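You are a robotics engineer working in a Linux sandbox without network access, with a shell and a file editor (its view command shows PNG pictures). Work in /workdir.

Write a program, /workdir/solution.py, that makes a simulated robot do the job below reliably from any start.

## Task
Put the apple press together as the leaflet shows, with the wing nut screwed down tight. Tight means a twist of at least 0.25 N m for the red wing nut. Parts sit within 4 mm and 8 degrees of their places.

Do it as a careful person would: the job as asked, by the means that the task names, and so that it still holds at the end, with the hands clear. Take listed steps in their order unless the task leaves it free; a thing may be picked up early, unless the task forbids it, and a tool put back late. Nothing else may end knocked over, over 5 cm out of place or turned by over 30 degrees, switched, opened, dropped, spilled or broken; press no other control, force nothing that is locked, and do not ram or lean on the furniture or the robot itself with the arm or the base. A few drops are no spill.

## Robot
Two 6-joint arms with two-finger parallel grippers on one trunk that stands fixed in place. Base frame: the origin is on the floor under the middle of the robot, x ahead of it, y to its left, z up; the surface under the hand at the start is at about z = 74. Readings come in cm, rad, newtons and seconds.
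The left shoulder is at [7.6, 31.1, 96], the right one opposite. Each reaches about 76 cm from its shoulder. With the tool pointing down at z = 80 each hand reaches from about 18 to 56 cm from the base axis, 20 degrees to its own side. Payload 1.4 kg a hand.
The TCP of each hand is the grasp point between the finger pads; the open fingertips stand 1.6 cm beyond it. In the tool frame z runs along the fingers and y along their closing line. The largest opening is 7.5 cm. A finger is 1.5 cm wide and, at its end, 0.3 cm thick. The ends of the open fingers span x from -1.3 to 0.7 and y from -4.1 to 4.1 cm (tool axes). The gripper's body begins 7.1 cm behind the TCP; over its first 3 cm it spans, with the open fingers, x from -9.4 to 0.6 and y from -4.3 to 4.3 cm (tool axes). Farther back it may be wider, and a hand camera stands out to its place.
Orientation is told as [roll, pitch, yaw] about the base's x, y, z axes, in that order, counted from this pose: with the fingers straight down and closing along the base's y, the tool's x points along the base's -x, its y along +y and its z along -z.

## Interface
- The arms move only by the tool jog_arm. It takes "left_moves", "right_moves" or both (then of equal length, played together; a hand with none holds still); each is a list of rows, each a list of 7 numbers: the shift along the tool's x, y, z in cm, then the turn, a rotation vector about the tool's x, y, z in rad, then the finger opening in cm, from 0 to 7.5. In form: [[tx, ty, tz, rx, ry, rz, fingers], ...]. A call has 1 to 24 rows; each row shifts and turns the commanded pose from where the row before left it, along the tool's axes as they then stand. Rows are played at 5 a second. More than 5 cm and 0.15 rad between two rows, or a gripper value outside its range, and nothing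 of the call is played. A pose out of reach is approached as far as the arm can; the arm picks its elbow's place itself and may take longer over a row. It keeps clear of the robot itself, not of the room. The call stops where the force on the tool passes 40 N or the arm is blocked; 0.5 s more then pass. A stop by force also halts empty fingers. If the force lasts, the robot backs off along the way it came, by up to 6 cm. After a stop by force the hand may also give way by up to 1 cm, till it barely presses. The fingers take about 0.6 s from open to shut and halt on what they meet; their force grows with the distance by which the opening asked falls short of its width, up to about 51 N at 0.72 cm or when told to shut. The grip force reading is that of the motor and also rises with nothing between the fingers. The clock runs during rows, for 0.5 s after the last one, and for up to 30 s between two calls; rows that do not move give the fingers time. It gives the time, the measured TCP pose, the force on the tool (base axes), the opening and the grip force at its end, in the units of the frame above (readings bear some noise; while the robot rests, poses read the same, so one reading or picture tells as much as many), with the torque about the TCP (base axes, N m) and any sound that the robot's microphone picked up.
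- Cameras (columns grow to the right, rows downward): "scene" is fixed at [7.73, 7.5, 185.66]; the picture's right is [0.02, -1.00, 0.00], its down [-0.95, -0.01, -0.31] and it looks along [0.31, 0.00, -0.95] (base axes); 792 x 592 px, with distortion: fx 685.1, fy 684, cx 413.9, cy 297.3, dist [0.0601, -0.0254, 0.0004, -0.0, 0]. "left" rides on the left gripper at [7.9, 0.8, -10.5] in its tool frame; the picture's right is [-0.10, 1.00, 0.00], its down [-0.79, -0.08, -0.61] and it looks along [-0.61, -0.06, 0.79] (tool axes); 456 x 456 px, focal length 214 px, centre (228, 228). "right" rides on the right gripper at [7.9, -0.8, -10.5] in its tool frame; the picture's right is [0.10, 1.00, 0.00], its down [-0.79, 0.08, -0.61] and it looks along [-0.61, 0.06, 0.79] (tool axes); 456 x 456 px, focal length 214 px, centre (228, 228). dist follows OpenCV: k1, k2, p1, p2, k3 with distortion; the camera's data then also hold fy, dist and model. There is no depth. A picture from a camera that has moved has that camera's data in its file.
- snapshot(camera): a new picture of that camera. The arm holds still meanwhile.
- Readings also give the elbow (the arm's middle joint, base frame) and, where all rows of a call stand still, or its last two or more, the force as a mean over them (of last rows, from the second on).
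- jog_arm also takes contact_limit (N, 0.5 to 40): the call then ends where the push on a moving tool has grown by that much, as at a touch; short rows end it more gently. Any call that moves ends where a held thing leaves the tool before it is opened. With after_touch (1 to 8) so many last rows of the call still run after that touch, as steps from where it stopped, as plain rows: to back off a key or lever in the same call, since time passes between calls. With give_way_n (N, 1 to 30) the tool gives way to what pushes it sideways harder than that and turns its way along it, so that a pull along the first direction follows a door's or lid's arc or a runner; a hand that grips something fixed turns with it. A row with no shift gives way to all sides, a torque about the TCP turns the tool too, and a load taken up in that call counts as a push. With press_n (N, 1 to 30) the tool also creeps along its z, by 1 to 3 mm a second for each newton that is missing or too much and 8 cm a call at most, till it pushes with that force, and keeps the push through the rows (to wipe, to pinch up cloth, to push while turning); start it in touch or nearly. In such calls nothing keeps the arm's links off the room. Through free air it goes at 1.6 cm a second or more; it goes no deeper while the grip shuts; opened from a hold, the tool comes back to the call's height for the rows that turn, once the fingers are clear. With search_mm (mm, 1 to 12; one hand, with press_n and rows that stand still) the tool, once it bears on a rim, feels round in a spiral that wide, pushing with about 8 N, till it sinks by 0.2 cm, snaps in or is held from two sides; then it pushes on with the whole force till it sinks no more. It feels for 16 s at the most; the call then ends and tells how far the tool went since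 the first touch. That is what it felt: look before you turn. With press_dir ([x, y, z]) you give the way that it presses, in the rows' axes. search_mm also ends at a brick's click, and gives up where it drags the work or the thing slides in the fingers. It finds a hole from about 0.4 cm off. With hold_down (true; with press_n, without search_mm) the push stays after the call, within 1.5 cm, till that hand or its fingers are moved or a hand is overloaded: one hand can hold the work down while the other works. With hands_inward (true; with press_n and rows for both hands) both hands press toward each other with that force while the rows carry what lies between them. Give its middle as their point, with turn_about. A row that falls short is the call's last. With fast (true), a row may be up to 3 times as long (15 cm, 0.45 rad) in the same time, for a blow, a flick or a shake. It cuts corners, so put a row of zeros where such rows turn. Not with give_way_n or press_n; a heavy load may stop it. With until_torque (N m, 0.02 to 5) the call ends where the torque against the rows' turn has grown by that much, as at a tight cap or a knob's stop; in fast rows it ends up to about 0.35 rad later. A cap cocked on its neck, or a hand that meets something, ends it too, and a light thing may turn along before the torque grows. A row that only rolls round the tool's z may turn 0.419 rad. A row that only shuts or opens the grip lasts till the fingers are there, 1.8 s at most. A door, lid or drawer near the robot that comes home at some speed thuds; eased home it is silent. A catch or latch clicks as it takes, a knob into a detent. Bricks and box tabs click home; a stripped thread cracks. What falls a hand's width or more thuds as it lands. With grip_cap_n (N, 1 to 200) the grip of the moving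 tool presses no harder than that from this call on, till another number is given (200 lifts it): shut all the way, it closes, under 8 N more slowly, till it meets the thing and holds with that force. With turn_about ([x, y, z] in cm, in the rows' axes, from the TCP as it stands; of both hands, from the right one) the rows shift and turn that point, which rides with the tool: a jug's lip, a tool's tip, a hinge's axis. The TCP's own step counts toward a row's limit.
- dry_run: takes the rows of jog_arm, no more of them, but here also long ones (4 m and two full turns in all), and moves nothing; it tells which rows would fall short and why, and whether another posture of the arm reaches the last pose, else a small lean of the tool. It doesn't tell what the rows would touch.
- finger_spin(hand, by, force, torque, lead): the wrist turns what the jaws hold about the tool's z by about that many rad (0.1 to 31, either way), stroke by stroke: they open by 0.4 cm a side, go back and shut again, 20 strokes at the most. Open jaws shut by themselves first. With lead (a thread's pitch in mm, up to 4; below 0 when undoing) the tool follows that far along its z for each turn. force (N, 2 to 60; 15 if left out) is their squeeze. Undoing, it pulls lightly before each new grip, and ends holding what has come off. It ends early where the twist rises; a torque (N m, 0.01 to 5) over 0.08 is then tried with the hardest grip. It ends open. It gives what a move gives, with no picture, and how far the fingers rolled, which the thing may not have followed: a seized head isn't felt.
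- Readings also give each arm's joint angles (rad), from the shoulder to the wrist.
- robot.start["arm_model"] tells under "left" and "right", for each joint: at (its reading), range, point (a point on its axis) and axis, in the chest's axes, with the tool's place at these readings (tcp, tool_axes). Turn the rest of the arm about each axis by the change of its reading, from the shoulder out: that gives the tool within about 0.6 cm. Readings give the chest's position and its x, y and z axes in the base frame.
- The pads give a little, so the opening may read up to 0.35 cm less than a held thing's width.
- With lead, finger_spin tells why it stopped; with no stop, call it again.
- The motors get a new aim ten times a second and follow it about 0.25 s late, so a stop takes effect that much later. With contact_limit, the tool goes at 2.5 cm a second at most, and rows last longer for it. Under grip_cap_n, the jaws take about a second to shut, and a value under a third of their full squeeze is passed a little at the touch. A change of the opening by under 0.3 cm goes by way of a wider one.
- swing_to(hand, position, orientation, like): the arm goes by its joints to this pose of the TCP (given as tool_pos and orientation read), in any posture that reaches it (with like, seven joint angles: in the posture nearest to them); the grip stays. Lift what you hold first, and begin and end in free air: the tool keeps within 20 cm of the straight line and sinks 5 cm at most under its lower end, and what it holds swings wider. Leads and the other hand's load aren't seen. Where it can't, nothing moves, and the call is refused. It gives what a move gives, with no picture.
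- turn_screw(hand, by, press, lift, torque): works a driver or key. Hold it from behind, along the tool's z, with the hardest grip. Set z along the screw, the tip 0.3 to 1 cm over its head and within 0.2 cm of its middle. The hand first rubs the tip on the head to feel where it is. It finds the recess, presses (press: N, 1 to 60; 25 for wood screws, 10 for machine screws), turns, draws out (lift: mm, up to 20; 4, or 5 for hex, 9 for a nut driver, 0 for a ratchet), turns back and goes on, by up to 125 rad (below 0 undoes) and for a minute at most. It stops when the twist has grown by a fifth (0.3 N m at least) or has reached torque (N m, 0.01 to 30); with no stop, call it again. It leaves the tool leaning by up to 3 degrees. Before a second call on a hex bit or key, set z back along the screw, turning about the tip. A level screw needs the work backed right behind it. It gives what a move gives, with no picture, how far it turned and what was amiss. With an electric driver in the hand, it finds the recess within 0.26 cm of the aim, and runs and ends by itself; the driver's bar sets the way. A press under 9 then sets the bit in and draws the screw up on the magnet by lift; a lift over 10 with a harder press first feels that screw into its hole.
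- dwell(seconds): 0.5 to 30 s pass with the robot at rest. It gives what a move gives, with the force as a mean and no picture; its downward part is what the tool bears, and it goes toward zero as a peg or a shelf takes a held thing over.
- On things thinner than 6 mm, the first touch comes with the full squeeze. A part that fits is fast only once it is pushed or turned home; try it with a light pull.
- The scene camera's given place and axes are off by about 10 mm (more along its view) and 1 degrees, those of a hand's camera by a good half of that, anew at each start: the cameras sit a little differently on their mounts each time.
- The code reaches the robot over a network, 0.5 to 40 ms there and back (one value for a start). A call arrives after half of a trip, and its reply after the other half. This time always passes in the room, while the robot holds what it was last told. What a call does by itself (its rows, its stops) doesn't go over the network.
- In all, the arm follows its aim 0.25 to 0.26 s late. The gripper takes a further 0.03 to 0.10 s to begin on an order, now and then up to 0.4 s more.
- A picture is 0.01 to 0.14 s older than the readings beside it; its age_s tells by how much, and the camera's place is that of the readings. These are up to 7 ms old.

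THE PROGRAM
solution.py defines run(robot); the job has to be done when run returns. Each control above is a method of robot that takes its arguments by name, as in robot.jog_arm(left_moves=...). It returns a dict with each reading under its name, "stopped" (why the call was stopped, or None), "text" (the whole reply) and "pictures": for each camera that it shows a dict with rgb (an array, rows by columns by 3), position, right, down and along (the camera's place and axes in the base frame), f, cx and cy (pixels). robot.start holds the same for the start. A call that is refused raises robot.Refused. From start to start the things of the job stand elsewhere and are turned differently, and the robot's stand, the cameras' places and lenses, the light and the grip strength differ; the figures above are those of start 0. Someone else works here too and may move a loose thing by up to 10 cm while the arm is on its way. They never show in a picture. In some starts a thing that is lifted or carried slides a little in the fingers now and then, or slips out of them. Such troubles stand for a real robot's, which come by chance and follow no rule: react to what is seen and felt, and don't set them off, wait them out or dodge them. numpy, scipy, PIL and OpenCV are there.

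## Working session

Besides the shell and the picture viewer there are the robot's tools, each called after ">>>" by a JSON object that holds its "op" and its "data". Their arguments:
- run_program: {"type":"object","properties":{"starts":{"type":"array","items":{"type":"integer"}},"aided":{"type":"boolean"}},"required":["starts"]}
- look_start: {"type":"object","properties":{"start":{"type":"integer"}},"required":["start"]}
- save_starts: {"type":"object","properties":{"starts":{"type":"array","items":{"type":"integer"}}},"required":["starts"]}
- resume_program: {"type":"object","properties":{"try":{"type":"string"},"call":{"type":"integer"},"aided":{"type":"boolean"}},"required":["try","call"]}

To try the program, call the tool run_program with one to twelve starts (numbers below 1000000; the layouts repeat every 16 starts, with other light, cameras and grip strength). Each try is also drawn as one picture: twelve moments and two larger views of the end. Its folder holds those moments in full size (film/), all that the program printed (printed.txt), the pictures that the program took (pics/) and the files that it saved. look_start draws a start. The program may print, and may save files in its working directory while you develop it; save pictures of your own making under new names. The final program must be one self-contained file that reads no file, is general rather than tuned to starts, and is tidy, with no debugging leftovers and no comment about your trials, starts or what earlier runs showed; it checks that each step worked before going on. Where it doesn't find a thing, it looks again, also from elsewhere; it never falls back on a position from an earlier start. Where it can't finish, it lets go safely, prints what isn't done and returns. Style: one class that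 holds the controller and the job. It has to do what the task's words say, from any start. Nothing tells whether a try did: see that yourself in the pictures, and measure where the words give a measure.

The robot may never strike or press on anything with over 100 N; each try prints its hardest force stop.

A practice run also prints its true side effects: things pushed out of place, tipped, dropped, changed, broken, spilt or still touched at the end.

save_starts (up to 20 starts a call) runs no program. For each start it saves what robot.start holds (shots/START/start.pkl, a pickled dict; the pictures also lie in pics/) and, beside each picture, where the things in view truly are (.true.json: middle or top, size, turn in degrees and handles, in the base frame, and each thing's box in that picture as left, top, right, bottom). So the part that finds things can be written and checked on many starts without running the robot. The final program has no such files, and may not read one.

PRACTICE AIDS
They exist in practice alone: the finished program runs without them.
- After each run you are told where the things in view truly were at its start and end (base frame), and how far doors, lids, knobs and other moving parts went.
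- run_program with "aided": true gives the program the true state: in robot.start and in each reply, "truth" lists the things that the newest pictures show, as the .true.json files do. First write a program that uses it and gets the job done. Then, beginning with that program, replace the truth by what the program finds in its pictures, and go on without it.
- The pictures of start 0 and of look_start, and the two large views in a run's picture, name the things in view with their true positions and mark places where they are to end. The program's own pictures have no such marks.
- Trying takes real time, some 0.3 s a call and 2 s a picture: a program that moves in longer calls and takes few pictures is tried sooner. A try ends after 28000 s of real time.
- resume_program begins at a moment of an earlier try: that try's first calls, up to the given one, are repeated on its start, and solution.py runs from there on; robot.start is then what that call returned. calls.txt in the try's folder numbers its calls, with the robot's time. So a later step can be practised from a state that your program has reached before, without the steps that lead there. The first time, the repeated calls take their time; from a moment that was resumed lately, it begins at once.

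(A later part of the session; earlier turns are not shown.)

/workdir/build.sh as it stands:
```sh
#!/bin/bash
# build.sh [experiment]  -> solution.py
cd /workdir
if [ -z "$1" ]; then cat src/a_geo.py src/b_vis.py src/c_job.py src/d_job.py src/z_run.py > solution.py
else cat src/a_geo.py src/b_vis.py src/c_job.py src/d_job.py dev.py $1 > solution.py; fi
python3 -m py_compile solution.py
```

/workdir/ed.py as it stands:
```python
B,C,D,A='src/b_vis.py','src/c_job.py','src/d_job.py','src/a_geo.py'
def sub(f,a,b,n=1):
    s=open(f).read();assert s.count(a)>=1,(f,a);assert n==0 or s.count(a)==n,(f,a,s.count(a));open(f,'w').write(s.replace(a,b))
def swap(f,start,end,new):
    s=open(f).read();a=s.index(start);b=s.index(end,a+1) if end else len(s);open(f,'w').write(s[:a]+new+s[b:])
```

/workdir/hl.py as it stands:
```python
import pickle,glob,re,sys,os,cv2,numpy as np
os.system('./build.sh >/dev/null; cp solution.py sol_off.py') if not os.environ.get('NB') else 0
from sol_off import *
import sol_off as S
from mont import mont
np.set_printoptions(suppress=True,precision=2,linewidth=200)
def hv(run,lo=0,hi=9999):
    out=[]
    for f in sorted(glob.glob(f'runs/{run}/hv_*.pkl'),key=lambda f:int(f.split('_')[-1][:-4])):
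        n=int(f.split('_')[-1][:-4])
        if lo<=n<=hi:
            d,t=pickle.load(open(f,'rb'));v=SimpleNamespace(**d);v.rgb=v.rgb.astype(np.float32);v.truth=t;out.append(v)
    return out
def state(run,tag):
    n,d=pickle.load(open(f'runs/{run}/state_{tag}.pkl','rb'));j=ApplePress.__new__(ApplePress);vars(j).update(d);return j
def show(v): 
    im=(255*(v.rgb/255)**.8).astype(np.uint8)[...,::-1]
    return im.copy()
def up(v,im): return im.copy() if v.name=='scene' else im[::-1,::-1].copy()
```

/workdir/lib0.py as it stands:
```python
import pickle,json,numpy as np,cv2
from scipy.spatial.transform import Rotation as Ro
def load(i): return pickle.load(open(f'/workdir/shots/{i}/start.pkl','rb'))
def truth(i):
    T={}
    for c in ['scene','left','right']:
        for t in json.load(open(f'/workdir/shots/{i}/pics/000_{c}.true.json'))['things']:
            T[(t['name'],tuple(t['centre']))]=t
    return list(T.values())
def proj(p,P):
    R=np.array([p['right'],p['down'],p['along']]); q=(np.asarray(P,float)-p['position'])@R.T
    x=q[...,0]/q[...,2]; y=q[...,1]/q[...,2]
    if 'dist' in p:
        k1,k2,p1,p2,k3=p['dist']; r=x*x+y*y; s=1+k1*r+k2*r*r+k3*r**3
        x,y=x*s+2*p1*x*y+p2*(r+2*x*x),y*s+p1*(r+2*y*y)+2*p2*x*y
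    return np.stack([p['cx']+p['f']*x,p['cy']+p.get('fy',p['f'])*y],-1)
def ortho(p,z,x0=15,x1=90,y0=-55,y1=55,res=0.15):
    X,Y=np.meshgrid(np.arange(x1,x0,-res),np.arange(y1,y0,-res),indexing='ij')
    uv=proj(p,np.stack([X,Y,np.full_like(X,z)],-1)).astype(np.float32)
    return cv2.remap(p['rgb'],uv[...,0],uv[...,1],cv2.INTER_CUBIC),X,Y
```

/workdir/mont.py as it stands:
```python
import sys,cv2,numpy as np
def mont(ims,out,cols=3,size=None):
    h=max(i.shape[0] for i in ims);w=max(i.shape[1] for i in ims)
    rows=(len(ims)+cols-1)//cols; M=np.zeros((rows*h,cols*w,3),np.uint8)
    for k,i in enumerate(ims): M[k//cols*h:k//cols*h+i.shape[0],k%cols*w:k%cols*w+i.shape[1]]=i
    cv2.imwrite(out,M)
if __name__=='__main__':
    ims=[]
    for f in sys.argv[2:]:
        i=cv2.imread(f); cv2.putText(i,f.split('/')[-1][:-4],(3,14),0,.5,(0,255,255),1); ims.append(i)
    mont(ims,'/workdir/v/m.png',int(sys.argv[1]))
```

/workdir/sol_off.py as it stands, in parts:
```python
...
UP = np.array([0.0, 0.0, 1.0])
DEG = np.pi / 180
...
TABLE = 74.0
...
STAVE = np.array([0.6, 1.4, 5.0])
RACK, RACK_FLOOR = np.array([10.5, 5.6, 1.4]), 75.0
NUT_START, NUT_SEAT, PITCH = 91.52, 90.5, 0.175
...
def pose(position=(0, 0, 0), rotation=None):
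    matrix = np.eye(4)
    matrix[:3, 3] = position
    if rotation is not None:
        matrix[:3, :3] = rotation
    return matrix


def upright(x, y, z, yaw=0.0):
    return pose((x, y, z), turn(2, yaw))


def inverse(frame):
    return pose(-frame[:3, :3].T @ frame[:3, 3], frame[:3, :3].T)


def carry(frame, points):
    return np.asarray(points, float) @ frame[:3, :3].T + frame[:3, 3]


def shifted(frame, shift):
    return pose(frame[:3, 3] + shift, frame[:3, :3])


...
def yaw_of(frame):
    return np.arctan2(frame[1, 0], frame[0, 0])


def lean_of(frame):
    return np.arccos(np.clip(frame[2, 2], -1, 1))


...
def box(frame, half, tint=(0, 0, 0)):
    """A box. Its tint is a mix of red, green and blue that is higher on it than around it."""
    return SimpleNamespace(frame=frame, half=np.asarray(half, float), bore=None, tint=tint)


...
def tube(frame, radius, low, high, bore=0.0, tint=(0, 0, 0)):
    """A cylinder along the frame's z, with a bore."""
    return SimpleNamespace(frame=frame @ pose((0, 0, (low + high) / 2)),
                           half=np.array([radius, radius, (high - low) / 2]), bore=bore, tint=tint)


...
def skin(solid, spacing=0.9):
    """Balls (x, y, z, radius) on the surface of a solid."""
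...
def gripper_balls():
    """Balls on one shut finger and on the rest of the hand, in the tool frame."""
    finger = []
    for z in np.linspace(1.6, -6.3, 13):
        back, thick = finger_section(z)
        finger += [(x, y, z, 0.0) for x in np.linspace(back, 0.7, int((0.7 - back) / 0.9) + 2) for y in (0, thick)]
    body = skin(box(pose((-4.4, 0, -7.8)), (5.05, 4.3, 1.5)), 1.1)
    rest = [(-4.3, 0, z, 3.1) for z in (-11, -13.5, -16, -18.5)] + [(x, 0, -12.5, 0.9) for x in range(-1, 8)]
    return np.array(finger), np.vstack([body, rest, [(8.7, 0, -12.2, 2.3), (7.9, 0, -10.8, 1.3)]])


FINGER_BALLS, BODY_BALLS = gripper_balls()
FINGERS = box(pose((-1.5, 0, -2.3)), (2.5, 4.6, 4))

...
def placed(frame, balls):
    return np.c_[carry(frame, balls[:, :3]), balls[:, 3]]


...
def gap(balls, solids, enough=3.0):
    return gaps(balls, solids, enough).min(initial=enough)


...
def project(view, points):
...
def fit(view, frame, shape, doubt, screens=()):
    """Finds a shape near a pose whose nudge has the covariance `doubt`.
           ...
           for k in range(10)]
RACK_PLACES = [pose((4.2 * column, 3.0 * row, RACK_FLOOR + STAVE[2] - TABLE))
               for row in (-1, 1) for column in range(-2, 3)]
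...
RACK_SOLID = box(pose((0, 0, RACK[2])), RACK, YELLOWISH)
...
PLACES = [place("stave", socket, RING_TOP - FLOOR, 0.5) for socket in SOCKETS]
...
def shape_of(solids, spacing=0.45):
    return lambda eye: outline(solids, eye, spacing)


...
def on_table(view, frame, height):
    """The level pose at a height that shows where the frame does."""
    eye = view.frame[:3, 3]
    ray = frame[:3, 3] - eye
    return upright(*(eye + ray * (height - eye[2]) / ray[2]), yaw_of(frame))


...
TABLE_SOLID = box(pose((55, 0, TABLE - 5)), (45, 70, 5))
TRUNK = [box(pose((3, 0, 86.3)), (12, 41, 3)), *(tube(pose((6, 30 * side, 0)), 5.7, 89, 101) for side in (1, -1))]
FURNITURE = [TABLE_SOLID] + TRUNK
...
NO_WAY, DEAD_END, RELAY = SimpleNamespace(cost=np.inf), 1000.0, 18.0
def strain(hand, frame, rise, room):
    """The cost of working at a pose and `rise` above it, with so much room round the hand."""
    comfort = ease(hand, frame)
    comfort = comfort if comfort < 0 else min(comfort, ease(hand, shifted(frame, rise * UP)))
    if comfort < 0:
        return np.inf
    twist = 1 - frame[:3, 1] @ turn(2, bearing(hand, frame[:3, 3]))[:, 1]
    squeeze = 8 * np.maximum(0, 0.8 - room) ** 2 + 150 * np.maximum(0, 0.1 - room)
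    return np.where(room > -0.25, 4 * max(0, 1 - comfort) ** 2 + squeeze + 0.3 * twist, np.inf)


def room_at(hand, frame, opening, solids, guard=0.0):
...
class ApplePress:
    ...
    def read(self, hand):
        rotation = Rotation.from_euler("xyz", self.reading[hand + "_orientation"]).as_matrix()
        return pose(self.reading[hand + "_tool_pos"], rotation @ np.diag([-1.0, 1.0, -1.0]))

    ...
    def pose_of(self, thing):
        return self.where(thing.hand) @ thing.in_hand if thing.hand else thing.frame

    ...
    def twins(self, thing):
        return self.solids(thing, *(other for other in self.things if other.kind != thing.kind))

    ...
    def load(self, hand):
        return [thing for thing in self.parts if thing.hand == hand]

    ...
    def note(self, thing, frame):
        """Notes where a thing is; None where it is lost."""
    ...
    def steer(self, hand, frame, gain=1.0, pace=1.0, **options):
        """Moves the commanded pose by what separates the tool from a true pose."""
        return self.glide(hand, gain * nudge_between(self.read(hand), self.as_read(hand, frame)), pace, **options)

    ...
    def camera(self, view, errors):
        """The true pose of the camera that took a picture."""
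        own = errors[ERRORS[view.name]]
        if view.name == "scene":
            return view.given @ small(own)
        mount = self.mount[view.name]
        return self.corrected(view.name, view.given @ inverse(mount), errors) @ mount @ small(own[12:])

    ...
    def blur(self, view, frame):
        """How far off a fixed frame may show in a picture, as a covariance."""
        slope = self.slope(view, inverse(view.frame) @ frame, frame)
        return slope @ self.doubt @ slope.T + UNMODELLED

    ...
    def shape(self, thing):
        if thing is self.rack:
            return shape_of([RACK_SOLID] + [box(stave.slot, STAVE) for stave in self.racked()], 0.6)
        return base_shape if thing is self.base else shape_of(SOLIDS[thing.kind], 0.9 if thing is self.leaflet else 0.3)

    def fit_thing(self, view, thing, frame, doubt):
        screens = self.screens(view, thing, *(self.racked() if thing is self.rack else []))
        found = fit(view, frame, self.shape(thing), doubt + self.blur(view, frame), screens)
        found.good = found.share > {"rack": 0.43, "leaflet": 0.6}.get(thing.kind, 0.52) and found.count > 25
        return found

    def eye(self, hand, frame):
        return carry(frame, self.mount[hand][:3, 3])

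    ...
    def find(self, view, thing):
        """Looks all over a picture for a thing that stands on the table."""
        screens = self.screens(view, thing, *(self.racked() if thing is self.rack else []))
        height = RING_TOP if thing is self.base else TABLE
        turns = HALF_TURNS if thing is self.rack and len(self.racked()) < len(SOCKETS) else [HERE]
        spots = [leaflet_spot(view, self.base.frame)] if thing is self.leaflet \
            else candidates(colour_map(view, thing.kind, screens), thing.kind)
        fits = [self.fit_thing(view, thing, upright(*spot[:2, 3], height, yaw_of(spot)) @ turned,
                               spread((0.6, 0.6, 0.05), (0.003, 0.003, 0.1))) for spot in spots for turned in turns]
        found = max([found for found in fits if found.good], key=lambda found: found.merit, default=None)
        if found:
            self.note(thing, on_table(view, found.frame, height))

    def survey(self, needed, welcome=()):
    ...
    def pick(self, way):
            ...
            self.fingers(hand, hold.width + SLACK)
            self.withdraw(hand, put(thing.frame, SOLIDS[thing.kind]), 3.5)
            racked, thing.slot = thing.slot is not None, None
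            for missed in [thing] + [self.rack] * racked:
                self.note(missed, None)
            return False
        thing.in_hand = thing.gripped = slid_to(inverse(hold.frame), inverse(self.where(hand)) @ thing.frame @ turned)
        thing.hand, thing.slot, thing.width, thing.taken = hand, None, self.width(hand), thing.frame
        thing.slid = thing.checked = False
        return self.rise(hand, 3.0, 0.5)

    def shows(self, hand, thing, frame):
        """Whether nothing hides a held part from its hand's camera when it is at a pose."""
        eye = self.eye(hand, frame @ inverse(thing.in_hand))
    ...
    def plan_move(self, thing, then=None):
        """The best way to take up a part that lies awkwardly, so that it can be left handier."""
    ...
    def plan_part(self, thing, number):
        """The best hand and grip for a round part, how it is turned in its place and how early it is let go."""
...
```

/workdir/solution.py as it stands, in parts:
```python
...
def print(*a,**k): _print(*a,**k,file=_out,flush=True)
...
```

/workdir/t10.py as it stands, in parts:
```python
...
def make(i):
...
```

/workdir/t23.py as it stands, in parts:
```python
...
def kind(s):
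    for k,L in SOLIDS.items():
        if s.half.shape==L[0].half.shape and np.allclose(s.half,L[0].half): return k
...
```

```bash
cd /workdir && grep -A4 "^PICK 492" runs/034_start93/dbg.txt | cut -c1-170; grep -A4 "^PICK 748" runs/034_start92/dbg.txt | cut -c1-170; sed -n 56,132p runs/034_start92/dbg.txt | grep -v "travel\|see_base" | cut -c1-110 | head -50
```

```text
PICK 492 spacer right w 5.2 tilt 25 place 12 early 2.7 cost 1.9 [ 61.03 -35.96  74.  ]
  travel 494 right [ 60.74 -35.91  80.53] True 3.3s t=851 off [-0.02  0.08  0.11 -0.26 -0.04 -0.  ]
   fit 495 right fit_thing:spacer share 0.00/0 [0. 0. 0. 0. 0. 0.] sd [5.7 6.  1.4 0.3 0.3 2.3]
  picked False 6.53
  step None 7 s
PICK 748 nut left w 2.5 tilt 35 place 15 early 0.0 cost 3.6 [58.81  4.41 74.  ]
  travel 750 right [ 24. -47. 104.] True 6.8s t=1483 off [-0.03 -0.32  0.04 -0.04 -0.37  0.22]
  travel 753 left [58.65  4.78 79.47] True 9.2s t=1492 off [0.11 0.05 0.09 0.15 0.07 0.62]
   fit 754 left fit_thing:nut share 0.44/98 [-0.66  0.47  0.   -0.01  0.    7.19] sd [0.4 0.9 0.6 0.3 0.3 0.6]
  picked False 3.83
   fit 43 scene fit_thing:leaflet share 0.27/47 [-0.61 -0.19 -0.03 -0.02 -0.   -0.44] sd [2.4 4.1 1.3 0.3 0.3 
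   fit 43 scene fit_thing:rack share 0.39/422 [-2.11  1.15  0.03  0.06  0.07  9.42] sd [1.3 2.2 1.3 0.2 0.2 0.
   fit 43 scene fit_thing:rack share 0.53/306 [-1.85  1.02  0.01 -0.05 -0.02  8.24] sd [1.3 2.  1.2 0.2 0.2 0.
   fit 43 scene fit_thing:rack share 0.24/473 [0.02 1.04 0.11 0.03 0.02 0.09] sd [1.4 2.5 1.4 0.3 0.2 0.4]
   fit 43 scene fit_thing:hoop share 0.18/311 [ 0.16  0.91  0.03 -0.04  0.    0.21] sd [2.6 1.3 1.6 0.3 0.2 5.
   fit 43 scene fit_thing:hoop share 0.29/306 [-0.41 -0.58 -0.09 -0.03  0.   -0.08] sd [2.1 1.9 1.4 0.2 0.2 5.
   fit 43 scene fit_thing:hoop share 0.16/284 [ 0.67  0.15  0.07  0.04 -0.01 -0.13] sd [1.8 2.9 1.6 0.3 0.3 5.
   fit 43 scene fit_thing:plate share 0.77/235 [ 0.37  0.44  0.05 -0.07 -0.05  0.08] sd [1.3 1.1 1.3 0.2 0.2 5
   fit 43 scene fit_thing:plate share 0.21/235 [-1.52 -1.14 -0.08  0.04 -0.   -0.28] sd [1.6 1.3 1.4 0.3 0.3 5
   fit 43 scene fit_thing:plate share 0.19/236 [-0.86 -0.83 -0.06  0.05  0.01 -0.21] sd [1.7 1.1 1.6 0.3 0.3 5
   fit 43 scene fit_thing:spacer share 0.82/122 [-1.23 -0.77 -0.06 -0.01  0.01 -0.19] sd [1.6 1.2 1.3 0.3 0.3 
   fit 43 scene fit_thing:spacer share 0.79/122 [-1.25 -0.74 -0.04 -0.08 -0.01 -0.25] sd [1.6 1.  1.5 0.3 0.3 
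   fit 43 scene fit_thing:spacer share 0.82/122 [ 1.59  1.49  0.09 -0.09 -0.01  0.31] sd [1.6 1.2 1.4 0.3 0.3 
   fit 43 scene fit_thing:spacer share 0.79/122 [-1.25 -0.74 -0.04 -0.08 -0.01 -0.25] sd [1.6 1.  1.5 0.3 0.3 
   fit 43 scene fit_thing:spacer share 0.79/122 [ 1.58  1.26  0.12 -0.18 -0.01  0.35] sd [1.7 1.  1.6 0.3 0.3 
   fit 43 scene fit_thing:spacer share 0.30/89 [ 2.73  0.16  0.1  -0.05  0.03  0.25] sd [1.6 1.4 1.5 0.3 0.3 5
   fit 43 scene fit_thing:collar share 0.32/48 [-0.67  0.23 -0.01 -0.01 -0.    0.14] sd [1.6 2.9 1.6 0.3 0.3 5
   fit 43 scene fit_thing:collar share 0.32/40 [ 0.9   0.22  0.06  0.04  0.01 -0.15] sd [1.7 3.  1.6 0.3 0.3 5
   fit 43 scene fit_thing:collar share 0.19/24 [-0.22  0.03 -0.01 -0.01 -0.    0.04] sd [2.5 4.  1.6 0.3 0.3 5
   fit 43 scene fit_thing:nut share 0.53/38 [-0.22 -1.22 -0.06 -0.    0.04 -3.42] sd [1.8 1.7 1.3 0.3 0.3 3.6]
   fit 43 scene fit_thing:nut share 0.40/26 [-0.99 -0.84 -0.07 -0.01  0.04 -3.67] sd [2.  1.9 1.3 0.3 0.3 3.2]
   fit 43 scene fit_thing:nut share 0.00/0 [0. 0. 0. 0. 0. 0.] sd [6.6 7.2 1.3 0.3 0.3 5.7]
   fit 44 scene fit_thing:leaflet share 0.40/37 [ 0.18 -0.23 -0.   -0.04 -0.02  1.03] sd [2.1 2.  1.2 0.3 0.3 
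   fit 44 scene fit_thing:hoop share 0.29/302 [-0.14 -0.42 -0.06 -0.08  0.03 -0.07] sd [1.9 1.8 1.2 0.2 0.2 5.
   fit 44 scene fit_thing:hoop share 0.18/327 [ 0.59  0.64  0.06 -0.03 -0.02  0.19] sd [2.3 1.2 1.4 0.3 0.2 5.
   fit 44 scene fit_thing:hoop share 0.18/281 [ 0.47 -0.18  0.    0.01 -0.04 -0.11] sd [1.6 2.6 1.4 0.3 0.3 5.
   fit 44 scene fit_thing:collar share 0.36/48 [-0.62  0.33  0.   -0.   -0.    0.13] sd [1.5 2.5 1.4 0.3 0.3 5
   fit 44 scene fit_thing:collar share 0.36/36 [ 0.4   0.68  0.07  0.03  0.01 -0.03] sd [1.6 2.6 1.4 0.3 0.3 5
   fit 44 scene fit_thing:collar share 0.23/27 [-0.32  0.18  0.   -0.   -0.    0.08] sd [2.  3.4 1.4 0.3 0.3 5
   fit 47 left fit_thing:leaflet share 0.95/41 [ 1.02 -0.13  0.07 -0.02 -0.02  1.12] sd [2.3 0.8 1.3 0.3 0.3 0
   fit 47 left fit_thing:hoop share 0.71/192 [ 0.11  0.03 -0.17 -0.06  0.14 -0.02] sd [0.6 0.2 0.6 0.2 0.2 5.7
   fit 47 left fit_thing:hoop share 0.22/165 [ 0.65  0.62  0.12  0.03 -0.04  0.02] sd [3.  1.5 1.5 0.3 0.3 5.7
   fit 47 left fit_thing:hoop share 0.26/126 [ 0.09 -0.71 -0.05 -0.02  0.03 -0.16] sd [3.2 1.8 1.5 0.3 0.3 5.7
   fit 52 right fit_thing:collar share 0.42/43 [ 0.24  0.29  0.02  0.01 -0.01 -0.02] sd [0.9 2.6 1.1 0.3 0.3 5
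   fit 72 right fit_thing:collar share 0.37/31 [ 0.64 -0.42 -0.05 -0.03  0.02 -0.12] sd [0.6 2.4 1.5 0.3 0.3 5
   fit 82 right fit_thing:collar share 0.39/43 [ 0.21  0.07 -0.   -0.01 -0.   -0.02] sd [0.5 2.2 1.5 0.3 0.3 5
   fit 95 right fit_thing:collar share 0.97/74 [-0.12 -0.12  0.01  0.02 -0.03 -0.02] sd [0.1 0.1 0.9 0.3 0.3 5
   fit 95 right fit_thing:collar share 0.69/41 [0.02 0.73 0.07 0.02 0.   0.04] sd [0.5 2.6 1.3 0.3 0.3 5.7]
   fit 95 right fit_thing:collar share 0.64/22 [ 0.14  0.32  0.02  0.01 -0.    0.  ] sd [0.7 2.6 1.2 0.3 0.3 5
KEPT 0 call 95
PICK 95 stave right w 1.2 tilt 25 place 7 early 0.0 cost 11.6 [32.18 11.28 80.  ]
```

```bash
cd /workdir && cat > t42.py <<'P'
import os;os.environ['NB']='1'
from hl import *
run='034_start92'
L=pickle.load(open(f'runs/{run}/log.pkl','rb'));j=state(run,'end')
ims=[]
for e in L:
    if e['tag']=='picture' and 45<=e['n']<=95:
        im=cv2.imread(f"runs/{run}/raw/{e['n']:03d}_{e['name']}.png");v=SimpleNamespace(name=e['name'],given=e['given'],focal=np.array([214.,214]),centre=np.array([227.5,227.5]),dist=None)
        v.frame=j.camera(v,e['errors']);p=project(v,np.array([[24.3,-24.6,74.6]]))[0]
        im=(255*(im/255)**.8).astype(np.uint8);cv2.circle(im,tuple(p.astype(int).tolist()),22,(255,0,255),1)
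        im=cv2.resize(im[::-1,::-1],(300,300),interpolation=cv2.INTER_AREA);cv2.putText(im,'%d %s'%(e['n'],e['name']),(3,14),0,.5,(0,255,255),1);ims.append(im)
mont(ims,'v/m.png',6)
P
python3 t42.py; grep "spacer" runs/034_start93/dbg.txt | head -20 | cut -c1-120
```

```text
   fit 8 right fit_thing:spacer share 0.72/92 [-0.27  0.4  -0.11  0.02 -0.03 -0.23] sd [0.4 0.5 1.3 0.3 0.3 6. ]
   fit 8 right fit_thing:spacer share 0.59/83 [ 0.85  0.07 -0.01  0.02  0.    0.39] sd [1.8 0.8 1.8 0.3 0.3 5.9]
   fit 8 right fit_thing:spacer share 0.29/51 [ 1.01  1.64 -0.02  0.02 -0.02  0.98] sd [0.9 0.5 1.6 0.3 0.3 6. ]
   fit 8 right fit_thing:spacer share 0.59/83 [ 0.85  0.07 -0.01  0.02  0.    0.39] sd [1.8 0.8 1.8 0.3 0.3 5.9]
   fit 8 right fit_thing:spacer share 0.29/51 [ 1.01  1.64 -0.02  0.02 -0.02  0.98] sd [0.9 0.5 1.6 0.3 0.3 6. ]
   fit 8 right fit_thing:spacer share 0.61/82 [-2.55  0.59 -0.19  0.11  0.14 -0.55] sd [1.9 0.9 1.8 0.3 0.3 5.8]
   fit 63 scene fit_thing:spacer share 0.85/105 [-0.22  0.68 -0.41  0.03  0.22  0.19] sd [2.7 6.  4.4 0.3 0.4 5.7]
   fit 63 scene fit_thing:spacer share 0.83/104 [ 0.77 -1.46  0.4  -0.05 -0.27 -0.18] sd [2.7 6.  4.3 0.3 0.4 5.7]
   fit 63 scene fit_thing:spacer share 0.86/82 [ 0.52 -1.28  0.33 -0.01 -0.23 -0.16] sd [2.7 6.  4.3 0.3 0.5 5.7]
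PICK 492 spacer right w 5.2 tilt 25 place 12 early 2.7 cost 1.9 [ 61.03 -35.96  74.  ]
   fit 495 right fit_thing:spacer share 0.00/0 [0. 0. 0. 0. 0. 0.] sd [5.7 6.  1.4 0.3 0.3 2.3]
NOTE HUNT spacer@495
  judge False spacer [ 33.02 -35.    74.  ] base [43.93 -2.81] lean 0.0 [([33.2, -35.5, 75.7], 107.0, 0)]
PICK 555 spacer right w 5.2 tilt 20 place 12 early 2.7 cost 1.5 [ 33.02 -35.    74.  ]
   fit 558 right fit_thing:spacer share 0.78/119 [ 0.07 -0.05  0.11 -0.19 -0.1  -0.  ] sd [0.4 0.1 0.4 0.2 0.2 2.3]
   fit 565 right see_load:spacer share 0.51/89 [ 0.04  0.04  0.12 -0.32  0.27  0.01] sd [0.4 0.2 0.3 0.3 0.3 0.6]
   fit 565 right see_load:spacer share 0.56/90 [ 0.1   0.03 -0.06 -0.56  1.94  0.04] sd [0.6 0.2 0.4 0.4 0.3 1.1]
   fit 565 right see_load:spacer share 0.56/90 [ 0.1   0.03 -0.06 -0.63  1.93  0.1 ] sd [0.6 0.2 0.5 0.4 0.3 1.7]
   fit 578 right see_load:spacer share 0.50/89 [-0.02  0.04  0.13 -0.34  0.48  0.01] sd [0.4 0.2 0.4 0.3 0.4 0.6]
   fit 578 right see_load:spacer share 0.54/92 [ 0.04  0.08 -0.02 -0.2   1.99  0.06] sd [0.6 0.2 0.4 0.4 0.3 1.1]
```

View /workdir/v/m.png

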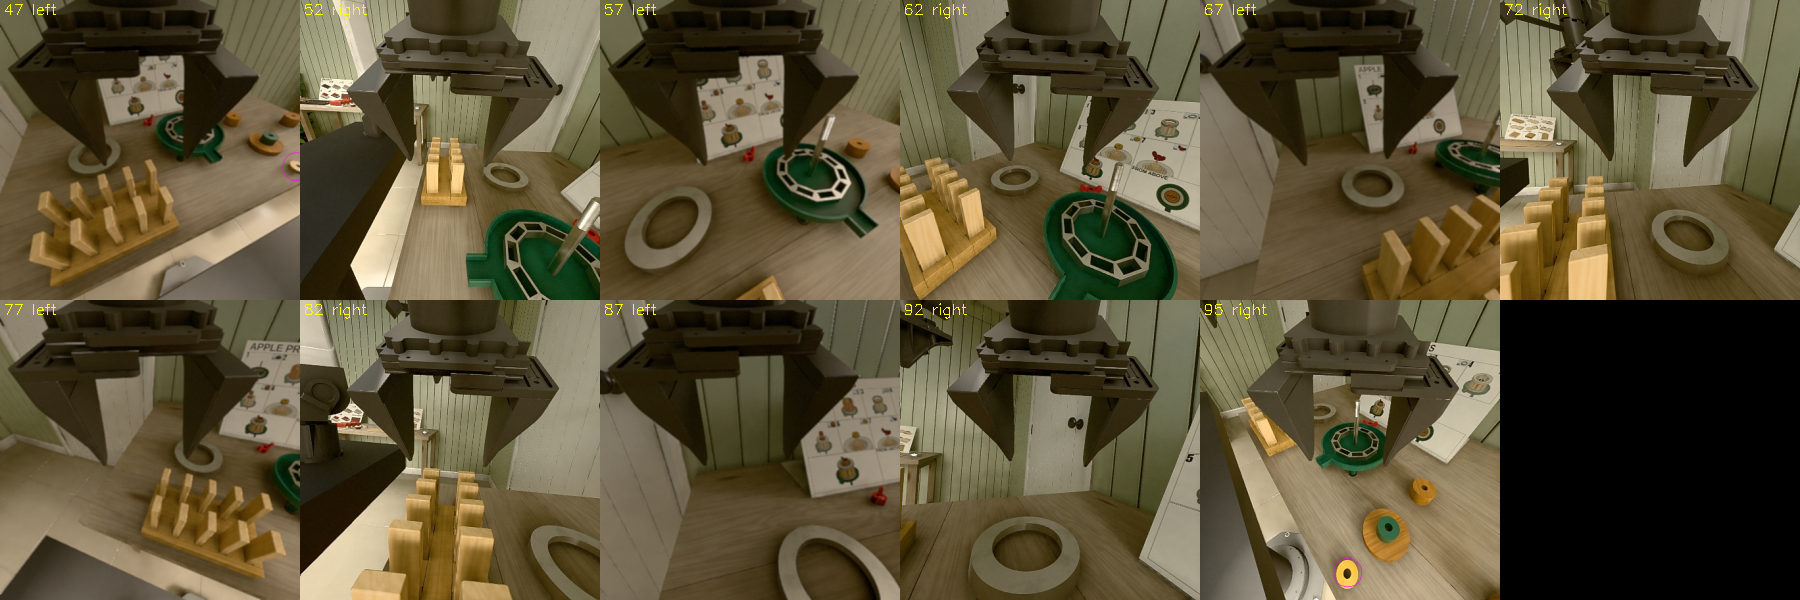

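```bash
cd /workdir && sed -n 44,58p runs/034_start92/dbg.txt | cut -c1-150; echo; grep -n "scene\|KEPT 0" runs/034_start93/dbg.txt | head -30 | cut -c1-130; python3 mont.py 3 runs/034_start92/raw/044_scene.png runs/034_start93/raw/00?_scene.png runs/034_start93/raw/063_scene.png; python3 -c "
import cv2;i=cv2.imread('v/m.png');cv2.imwrite('v/m.png',cv2.resize(i,None,fx=.75,fy=.75,interpolation=cv2.INTER_AREA))"
```

```text
   fit 23 right see_base share 0.83/499 [ 0.01 -0.03 -0.13 -0.03 -0.04 -0.05] sd [0.1 0.2 0.1 0.1 0.1 0.1]
  travel 25 right [ 24. -47. 104.] True 10.4s t=70 off [ 0.06 -0.05 -0.08 -0.22 -0.12  0.55]
  travel 26 left [41.19  3.26 93.56] True 4.9s t=76 off [-0.02  0.28  0.01  0.12  0.16  0.61]
   fit 27 left see_base share 0.64/517 [ 0.17 -0.62  1.35 -0.85 -1.92  2.03] sd [0.1 0.2 0.2 0.1 0.1 0.1]
  travel 28 left [49.02  4.42 93.  ] True 3.4s t=80 off [ 0.1   0.12  0.04  0.11 -0.22  0.68]
   fit 29 left see_base share 0.65/504 [ 0.76 -0.01 -0.28  0.61 -0.27  0.  ] sd [0.1 0.2 0.2 0.1 0.1 0.1]
  travel 31 left [37.52 -7.81 94.77] True 8.6s t=87 off [ 0.    0.04 -0.1  -0.02  0.28 -0.32]
   fit 32 left see_base share 0.68/520 [ 0.1   0.17  0.17 -0.04  0.05  0.03] sd [0.1 0.1 0.2 0.1 0.1 0.1]
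  travel 34 left [42.45  2.98 86.37] True 6.6s t=94 off [ 0.11  0.14 -0.03  0.26 -0.01  0.34]
   fit 35 left see_base share 0.60/502 [-0.26  0.34  0.04 -0.21 -0.06  0.2 ] sd [0.1 0.1 0.1 0.1 0.1 0.1]
  travel 37 left [37.21 -4.39 88.37] True 7.1s t=101 off [ 0.03  0.06 -0.   -0.14  0.09 -0.3 ]
   fit 38 left see_base share 0.64/507 [-0.31  0.08  0.28 -0.15 -0.32  0.19] sd [0.1 0.1 0.1 0.1 0.1 0.1]
  travel 39 left [37.46  7.07 90.73] True 3.5s t=105 off [ 0.13  0.01 -0.06 -0.13 -0.19  0.56]
   fit 40 left see_base share 0.65/505 [ 0.18  0.07  0.08 -0.13 -0.11  0.26] sd [0.2 0.2 0.1 0.1 0.1 0.1]
  travel 42 left [ 24.  47. 104.] True 7.1s t=112 off [ 0.05  0.04 -0.02  0.11 -0.39 -0.25]

68:   fit 63 scene see_base share 0.80/95 [-5.05 -1.74 -0.6  -0.09  0.58 -1.22] sd [2.6 7.  5.9 0.4 0.6 0.6]
69:   fit 63 scene fit_thing:leaflet share 0.97/205 [-0.27  0.79  0.01  0.14  0.12 -1.15] sd [2.7 4.6 3.7 0.1 0.2 0.1]
70:   fit 63 scene fit_thing:rack share 0.82/434 [ 0.47 -0.81  0.14  0.21 -0.26  2.95] sd [1.1 2.6 2.6 0.2 0.2 0.1]
71:   fit 63 scene fit_thing:rack share 0.42/231 [ 0.06  0.13 -0.09 -0.13  0.23  2.27] sd [1.8 4.3 4.1 0.3 0.3 0.4]
72:   fit 63 scene fit_thing:rack share 0.34/355 [ 0.13  0.12  0.04  0.08 -0.18  0.75] sd [1.7 4.2 4.  0.3 0.3 0.4]
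73:   fit 63 scene fit_thing:hoop share 0.86/331 [-0.22  0.21 -0.14  0.18 -0.21  0.04] sd [1.8 2.7 2.9 0.2 0.2 5.7]
74:   fit 63 scene fit_thing:hoop share 0.30/332 [ 1.16  1.23  0.1  -0.06  0.04  0.18] sd [3.7 4.6 4.5 0.3 0.3 5.7]
75:   fit 63 scene fit_thing:hoop share 0.26/331 [ 0.12 -0.05 -0.33 -0.06  0.12  0.07] sd [3.4 3.2 4.3 0.3 0.3 5.7]
76:   fit 63 scene fit_thing:plate share 0.34/169 [-0.97  1.58 -0.52  0.06  0.32  0.31] sd [2.8 6.  4.4 0.3 0.5 5.7]
77:   fit 63 scene fit_thing:plate share 0.35/114 [ 0.46  0.49 -0.07 -0.02  0.11  0.17] sd [2.8 6.  4.4 0.3 0.5 5.7]
78:   fit 63 scene fit_thing:spacer share 0.85/105 [-0.22  0.68 -0.41  0.03  0.22  0.19] sd [2.7 6.  4.4 0.3 0.4 5.7]
79:   fit 63 scene fit_thing:spacer share 0.83/104 [ 0.77 -1.46  0.4  -0.05 -0.27 -0.18] sd [2.7 6.  4.3 0.3 0.4 5.7]
80:   fit 63 scene fit_thing:spacer share 0.86/82 [ 0.52 -1.28  0.33 -0.01 -0.23 -0.16] sd [2.7 6.  4.3 0.3 0.5 5.7]
81:   fit 64 scene see_base share 0.94/63 [ 0.   -0.   -0.    0.02 -0.1  -0.17] sd [2.  5.1 4.3 0.3 0.5 0.5]
100:KEPT 0 call 89
```

View /workdir/v/m.png

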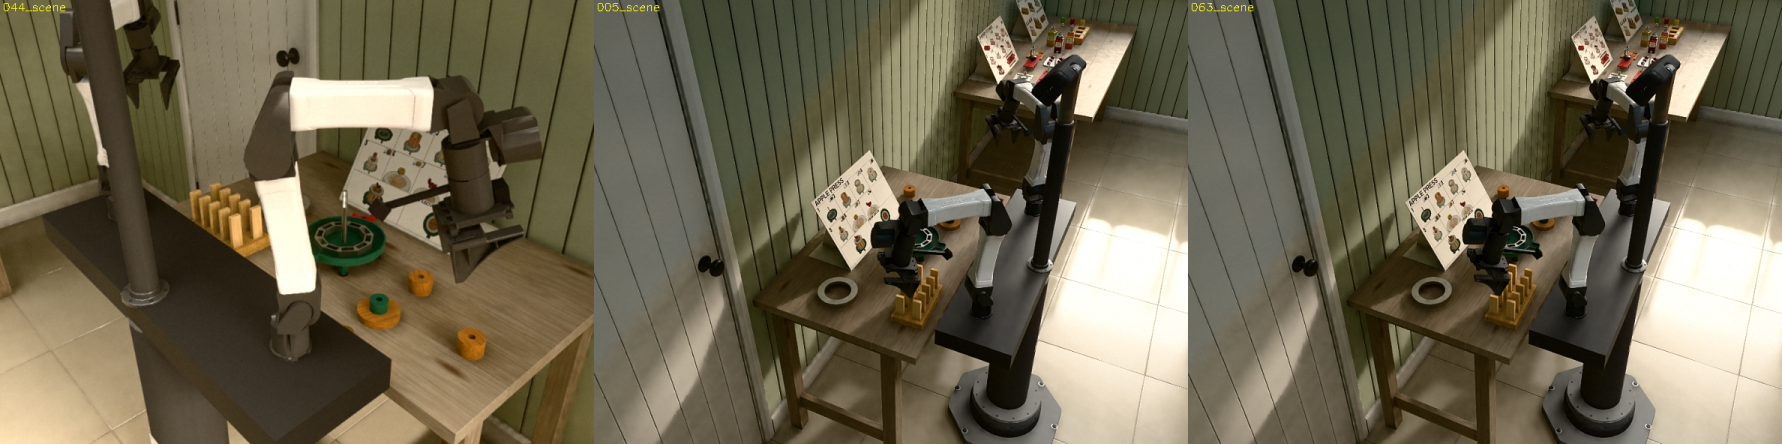

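```bash
cd /workdir && cat > e4.py <<'P'
from ed import *
sub(A,"RACK, RACK_FLOOR = np.array([10.5, 5.6, 1.4]), 75.0","RACK, RACK_FLOOR, RACK_STEP = np.array([10.5, 5.6, 1.4]), 75.0, 4.2")
sub(B,"pose((4.2 * column,","pose((RACK_STEP * column,")
sub(A,"""    body = skin(box(pose((-4.4, 0, -7.8)), (5.05, 4.3, 1.5)), 1.1)
""","")
sub(A,"np.vstack([body, rest, [(8.7","np.vstack([PALM, rest, [(8.7")
sub(A,"FINGER_BALLS, BODY_BALLS = gripper_balls()\n","PALM = skin(box(pose((-4.4, 0, -7.8)), (5.05, 4.3, 1.5)), 1.1)\nFINGER_BALLS, BODY_BALLS = gripper_balls()\n")
sub(C,"box(pose((3, 0, 86.3)), (12, 41, 3))","box(pose((3, 0, 86.3)), (12.5, 41.5, 3.5))")
sub(C,"""TRUNK = [box(pose((3, 0, 86.3)), (12.5, 41.5, 3.5)), *(tube(pose((6, 30 * side, 0)), 5.7, 89, 101) for side in (1, -1))]
""","""TRUNK = [box(pose((3, 0, 86.3)), (12.5, 41.5, 3.5))]
TRUNK += [tube(pose((6, 30 * side, 0)), 5.7, 89, 101) for side in (1, -1)]
TRUNK_GAP = 2.4  # the robot may refuse to bring a gripper's body nearer
""")
sub(C,"""    squeeze = 8 * np.maximum(0, 0.8 - room) ** 2 + 150 * np.maximum(0, 0.1 - room)
""","""    squeeze = 8 * np.maximum(0, 0.8 - room) ** 2 + 150 * np.maximum(0, 0.1 - room)
    if frame[0, 3] < 36:
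        squeeze += DEAD_END * any(gap(placed(shifted(frame, z * UP), PALM), TRUNK) < TRUNK_GAP for z in (0, rise))
""")
sub(C,"""        found = fit(view, frame, self.shape(thing), doubt + self.blur(view, frame), screens)
        found.good""","""        doubt = doubt + self.blur(view, frame)
        found = fit(view, frame, self.shape(thing), doubt, screens)
        if thing is self.rack and found.share > 0.3:  # a row of staves also fits fairly well one place farther on
            fits = [fit(view, found.frame @ pose((way * RACK_STEP, 0, 0)), self.shape(thing), doubt, screens)
                    for way in (1, -1)]
            found = max([found] + fits, key=lambda fitted: fitted.merit + 0.03 * (fitted is found))
        found.good""")
sub(C,"""        found = max([found for found in fits if found.good], key=lambda found: found.merit, default=None)
        if found:
            self.note(thing, on_table(view, found.frame, height))
""","""        for found in sorted(fits, key=lambda found: -found.merit):
            frame = on_table(view, found.frame, height)
            if found.good and gap(np.r_[frame[:3, 3], 0][None], self.twins(thing)) > 1.5:
                return self.note(thing, frame)
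""")
sub(D,"""        thing.slid = thing.checked = False
""","""        thing.slid = thing.checked = False
        if thing.kind == "stave" and 0.04 < lean_of(thing.frame) < 0.3:  # it would wedge in its slot if drawn aslant
            foot = carry(self.pose_of(thing), -4 * UP)
            self.steer(hand, upright(*foot + 4 * UP, yaw_of(self.pose_of(thing))) @ inverse(thing.in_hand), 1.0, 0.3)
""")
P
python3 e4.py && ./build.sh && cp solution.py sol_off.py && awk 'length>120' src/*.py
cat > t43.py <<'P'
# rack alias margins on logged hand views
import os;os.environ['NB']='1'
from hl import *
for run in sys.argv[1:]:
    L=pickle.load(open(f'runs/{run}/log.pkl','rb'))
    picks=[(int(l.split()[1]),np.array(l[l.index('[')+1:l.index(']')].split(),float)) for l in open(f'runs/{run}/dbg.txt') if l.startswith('PICK') and ' stave ' in l]
    names={e['n']:e['name'] for e in L if e['tag']=='picture'};out=[]
    for e in L:
        if e['tag']!='fit_thing:rack' or names[e['n']]=='scene' or not picks or e['n']<picks[0][0]: continue
        gone=[p for n,p in picks if n<e['n']][:-1]
        slots=[s for s in RACK_PLACES if all(np.linalg.norm((e['frame']@s)[:2,3]-p[:2])>2 for p in gone)]
        im=cv2.imread(f"runs/{run}/raw/{e['n']:03d}_{names[e['n']]}.png")[...,::-1].astype(np.float32)
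        v=SimpleNamespace(frame=e['cam'],rgb=im,focal=np.array([214.,214]),centre=np.array([227.5,227.5]),dist=None)
        sh=shape_of([RACK_SOLID]+[box(s,STAVE) for s in slots],.6);sc=[SimpleNamespace(**s) for s in e['screens']]
        a=fit(v,e['prior'],sh,e['doubt'],sc);b=[fit(v,a.frame@pose((w*4.2,0,0)),sh,e['doubt'],sc).merit for w in (1,-1)]
        out.append('%d:%.0f/%.0f'%(len(slots),100*a.merit,100*max(b)))
    print(run[-7:],' '.join(out),flush=True)
P
(python3 t43.py 034_start92 034_start86 034_start90 034_start93 032_start80 032_start81 > o1.txt &) ; timeout 500 python3 t43.py 034_start94 034_start95 033_start83 033_start85 033_start89 033_start91; sleep 15; cat o1.txt
```

```text
start94 10:50/49 9:49/44 8:52/50 7:51/42 6:55/45 5:51/42 4:56/38 3:56/32 2:66/39 1:67/31
start95 10:49/48 9:53/47 8:53/52 7:50/44 6:61/46 5:53/42 4:59/42 3:60/32 2:67/39 1:74/28
start83 10:52/47 9:50/42 8:50/49 7:51/49 6:57/50 5:59/47 4:55/40 3:58/37 2:71/26 1:67/44
start85 10:43/43 9:51/46 8:53/55 7:57/47 6:59/46 5:54/44 4:61/40 3:45/28 2:45/22 1:63/41
start89 10:44/42 9:52/45 8:58/56 7:56/53 6:51/49 5:63/53 4:58/48 3:62/40 2:70/31 1:70/44
start91 10:54/44 9:55/48 8:53/47 7:57/48 6:49/42 5:60/44 4:55/39 3:60/40 2:66/29 1:62/48
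start92 10:41/56 10:41/55 10:26/42 10:41/52 9:46/61 8:54/45 8:52/45 9:12/14 9:12/16 7:56/44 7:39/31 5:48/27 4:44/22 3:51/32 3:47/27 1:60/49
start86 10:50/42 9:47/36 8:59/49 7:53/46 6:61/43 5:52/44 4:61/43 3:55/35 2:63/39 1:69/33
start90 10:62/58 9:57/50 8:49/46 7:50/44 6:50/43 5:53/33 4:54/45 3:62/43 2:61/39 1:65/42
start93 10:34/34 9:49/42 8:49/41 7:50/43 6:50/32 5:53/36 4:58/45 3:55/39 2:65/42 1:72/39
start80 10:49/50 9:49/42 8:53/53 7:49/48 6:57/46 5:51/40 4:59/40 3:58/36 2:70/38 1:74/32
start81 10:47/49 9:53/48 8:59/53 7:59/49 6:57/46 5:60/43 4:62/39 3:73/44 2:68/40 1:71/34
```

```bash
cd /workdir && cat > t44.py <<'P'
# rack alias margins on logged first views
import os;os.environ['NB']='1'
from hl import *
from lib0 import load
import json
out=[]
for run in sys.argv[1:]:
    L=pickle.load(open(f'runs/{run}/log.pkl','rb'))
    first=[int(l.split()[1]) for l in open(f'runs/{run}/dbg.txt') if l.startswith('PICK')][0]
    names={e['n']:e['name'] for e in L if e['tag']=='picture'}
    true=[e for e in L if e['tag']=='fit_thing:rack' and e['n']>first][0]['frame']
    if run=='034_start92': true=[e for e in L if e['tag']=='fit_thing:rack' and e['n']>360][0]['frame']
    e=[e for e in L if e['tag']=='fit_thing:rack' and e['n']<=first][-1]
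    im=cv2.imread(f"runs/{run}/raw/{e['n']:03d}_{names[e['n']]}.png")[...,::-1].astype(np.float32)
    v=SimpleNamespace(frame=e['cam'],rgb=im,focal=np.array([214.,214]),centre=np.array([227.5,227.5]),dist=None)
    if names[e['n']]=='scene':
        c=json.load(open(glob.glob(f"runs/{run}/pics/*scene.json")[0]));v.focal=np.array([c['f'],c.get('fy',c['f'])]);v.centre=np.array([c['cx'],c['cy']])-.5;v.dist=c.get('dist')
    sh=shape_of([RACK_SOLID]+[box(s,STAVE) for s in RACK_PLACES],.6);sc=[SimpleNamespace(**s) for s in e['screens']]
    a=fit(v,true,sh,e['doubt'],sc);b=[fit(v,a.frame@pose((w*4.2,0,0)),sh,e['doubt'],sc).merit for w in (1,-1)]
    out.append('%s%s:%.0f/%.0f'%(run[-2:],names[e['n']][0],100*a.merit,100*max(b)))
print(' '.join(out))
P
(python3 t44.py $(cd runs; ls -d 032_* 033_start8* 033_start91) > o1.txt 2>&1 &) ; timeout 500 python3 t44.py $(cd runs; ls -d 034_* 030_*); sleep 5; cat o1.txt
```

```text
49s:75/59 50s:76/63 52s:76/65 56s:72/61 61s:65/56 63s:55/27 86s:68/56 90s:77/62 92s:61/57 93s:77/60 94s:72/64 95s:76/64
80s:74/60 81s:80/66 82s:78/62 84s:82/66 87s:66/57 88s:80/66 83s:79/63 85s:68/60 86s:69/57 89s:64/52 91s:76/62
```

```bash
cd /workdir && cat > e5.py <<'P'
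from ed import *
sub(A,"RACK, RACK_FLOOR, RACK_STEP = np.array([10.5, 5.6, 1.4]), 75.0, 4.2","RACK, RACK_FLOOR, RACK_STEP = np.array([10.5, 5.6, 1.4]), 75.0, np.array([4.2, 6.0, 0.0])")
sub(B,"""RACK_PLACES = [pose((RACK_STEP * column, 3.0 * row, RACK_FLOOR + STAVE[2] - TABLE))
               for row in (-1, 1) for column in range(-2, 3)]""","""RACK_PLACES = [pose(RACK_STEP * (column, row, 0) + (RACK_FLOOR + STAVE[2] - TABLE) * UP)
               for row in (-0.5, 0.5) for column in range(-2, 3)]""")
swap(C,"        if thing is self.rack and found.share > 0.3:","        found.good","""        while thing is self.rack and found.share > 0.3:  # rows of staves also fit fairly well one place farther on
            beside = max((fit(view, found.frame @ pose(way * RACK_STEP * axis), self.shape(thing), doubt, screens)
                          for way in (1, -1) for axis in np.eye(3)[:2]), key=lambda beside: beside.merit)
            if beside.merit <= found.merit + (0.01 if thing.frame is None else 0.07):
                break
            found = beside
""")
P
python3 e5.py && ./build.sh && cp solution.py sol_off.py && awk 'length>120' src/*.py
sed -i 's/pose((w\*4.2,0,0))/pose((0,w*6,0))/' t43.py t44.py
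(python3 t44.py $(cd runs; ls -d 034_* 032_*) > o1.txt 2>&1 &) ; timeout 500 python3 t43.py 034_start93 034_start95 033_start85 032_start81; sleep 5; cat o1.txt
```

```text
start93 10:34/38 9:49/28 8:49/36 7:50/39 6:50/34 5:53/27 4:58/21 3:55/20 2:65/27 1:72/28
start95 10:49/42 9:53/40 8:53/43 7:50/41 6:61/34 5:53/34 4:59/34 3:60/30 2:67/32 1:74/26
start85 10:43/40 9:51/36 8:53/44 7:57/38 6:59/40 5:54/32 4:61/34 3:45/17 2:45/29 1:63/36
start81 10:47/39 9:53/32 8:59/48 7:59/41 6:57/36 5:60/32 4:62/27 3:73/24 2:68/23 1:71/22
80s:74/42 81s:80/44 82s:78/41 84s:82/46 87s:66/39 88s:80/44 86s:68/39 90s:77/43 92s:61/54 93s:77/50 94s:72/45 95s:76/44
```

```bash
cd /workdir && cat > t45.py <<'P'
# round parts: plans and moves on all layouts
import sys;A=sys.argv[1:];sys.argv=sys.argv[:1];__name__='x'
exec(open('t10.py').read())
for i in map(int,A):
    j=make(i);o=[]
    for k,t in enumerate(j.parts):
        if k>9:
            w=j.plan_part(t,k);s='%s %s'%(t.kind[:3],'NOWAY' if not np.isfinite(w.cost) else '%s%d:%.0f'%(w.hand[0],round(np.arccos(-w.hold.frame[2,2])/DEG),w.cost))
            if w.cost>=DEAD_END:
                m=j.plan_move(t);s+=' MOVE %s'%('NOWAY' if m is NO_WAY else '%s%d w%.1f:%.0f'%(m.hand[0],round(np.arccos(-m.hold.frame[2,2])/DEG),m.hold.width,m.cost))
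            o.append(s)
        t.slot=None;t.frame=j.base.frame@PLACES[k].frame;t.place=k
    print(i,' | '.join(o),flush=True)
P
(python3 t45.py 0 1 2 3 4 5 6 7 > o2.txt 2>&1 &) ; timeout 550 python3 t45.py 8 9 10 11 12 13 14 15; sleep 10; cat o2.txt
```

```text
8 hoo l40:4 | pla r50:4 | spa r50:3 | spa r50:1 | col r45:5 | nut l45:4
9 hoo l15:3 | pla l30:3 | spa r30:1 | spa r30:0 | col r30:4 | nut r30:3
10 hoo l10:3 | pla r20:3 | spa r25:1 | spa r30:0 | col l25:3 | nut r15:3
11 hoo l10:3 | pla l30:3 | spa r50:3 | spa l40:0 | col l40:5 | nut r50:5
12 hoo l10:3 | pla r20:2 | spa r25:2 | spa r25:0 | col r15:3 | nut l35:4
13 hoo l10:3 | pla r20:2 | spa r25:1 | spa r25:0 | col r15:3 | nut NOWAY MOVE NOWAY
14 hoo l25:4 | pla r25:3 | spa r50:7 | spa r30:0 | col r25:3 | nut r25:4
15 hoo l25:4 | pla r25:3 | spa r25:2 | spa r30:0 | col l50:27 | nut r25:3
0 hoo l25:4 | pla r25:3 | spa r25:2 | spa r25:0 | col r25:3 | nut r25:4
1 hoo l35:4 | pla r55:5 | spa r50:4 | spa r50:2 | col l45:5 | nut r50:9
2 hoo l40:4 | pla r30:3 | spa r30:1 | spa r30:0 | col r30:4 | nut r40:4
3 hoo l20:4 | pla r25:3 | spa r25:1 | spa r25:0 | col r25:3 | nut r25:4
4 hoo l45:5 | pla r45:4 | spa r45:3 | spa r45:1 | col r40:5 | nut r45:4
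5 hoo l35:4 | pla r35:3 | spa r35:2 | spa r35:0 | col r30:4 | nut r35:4
6 hoo l25:4 | pla l50:4 | spa l30:1 | spa r50:1 | col l45:5 | nut l40:4
```

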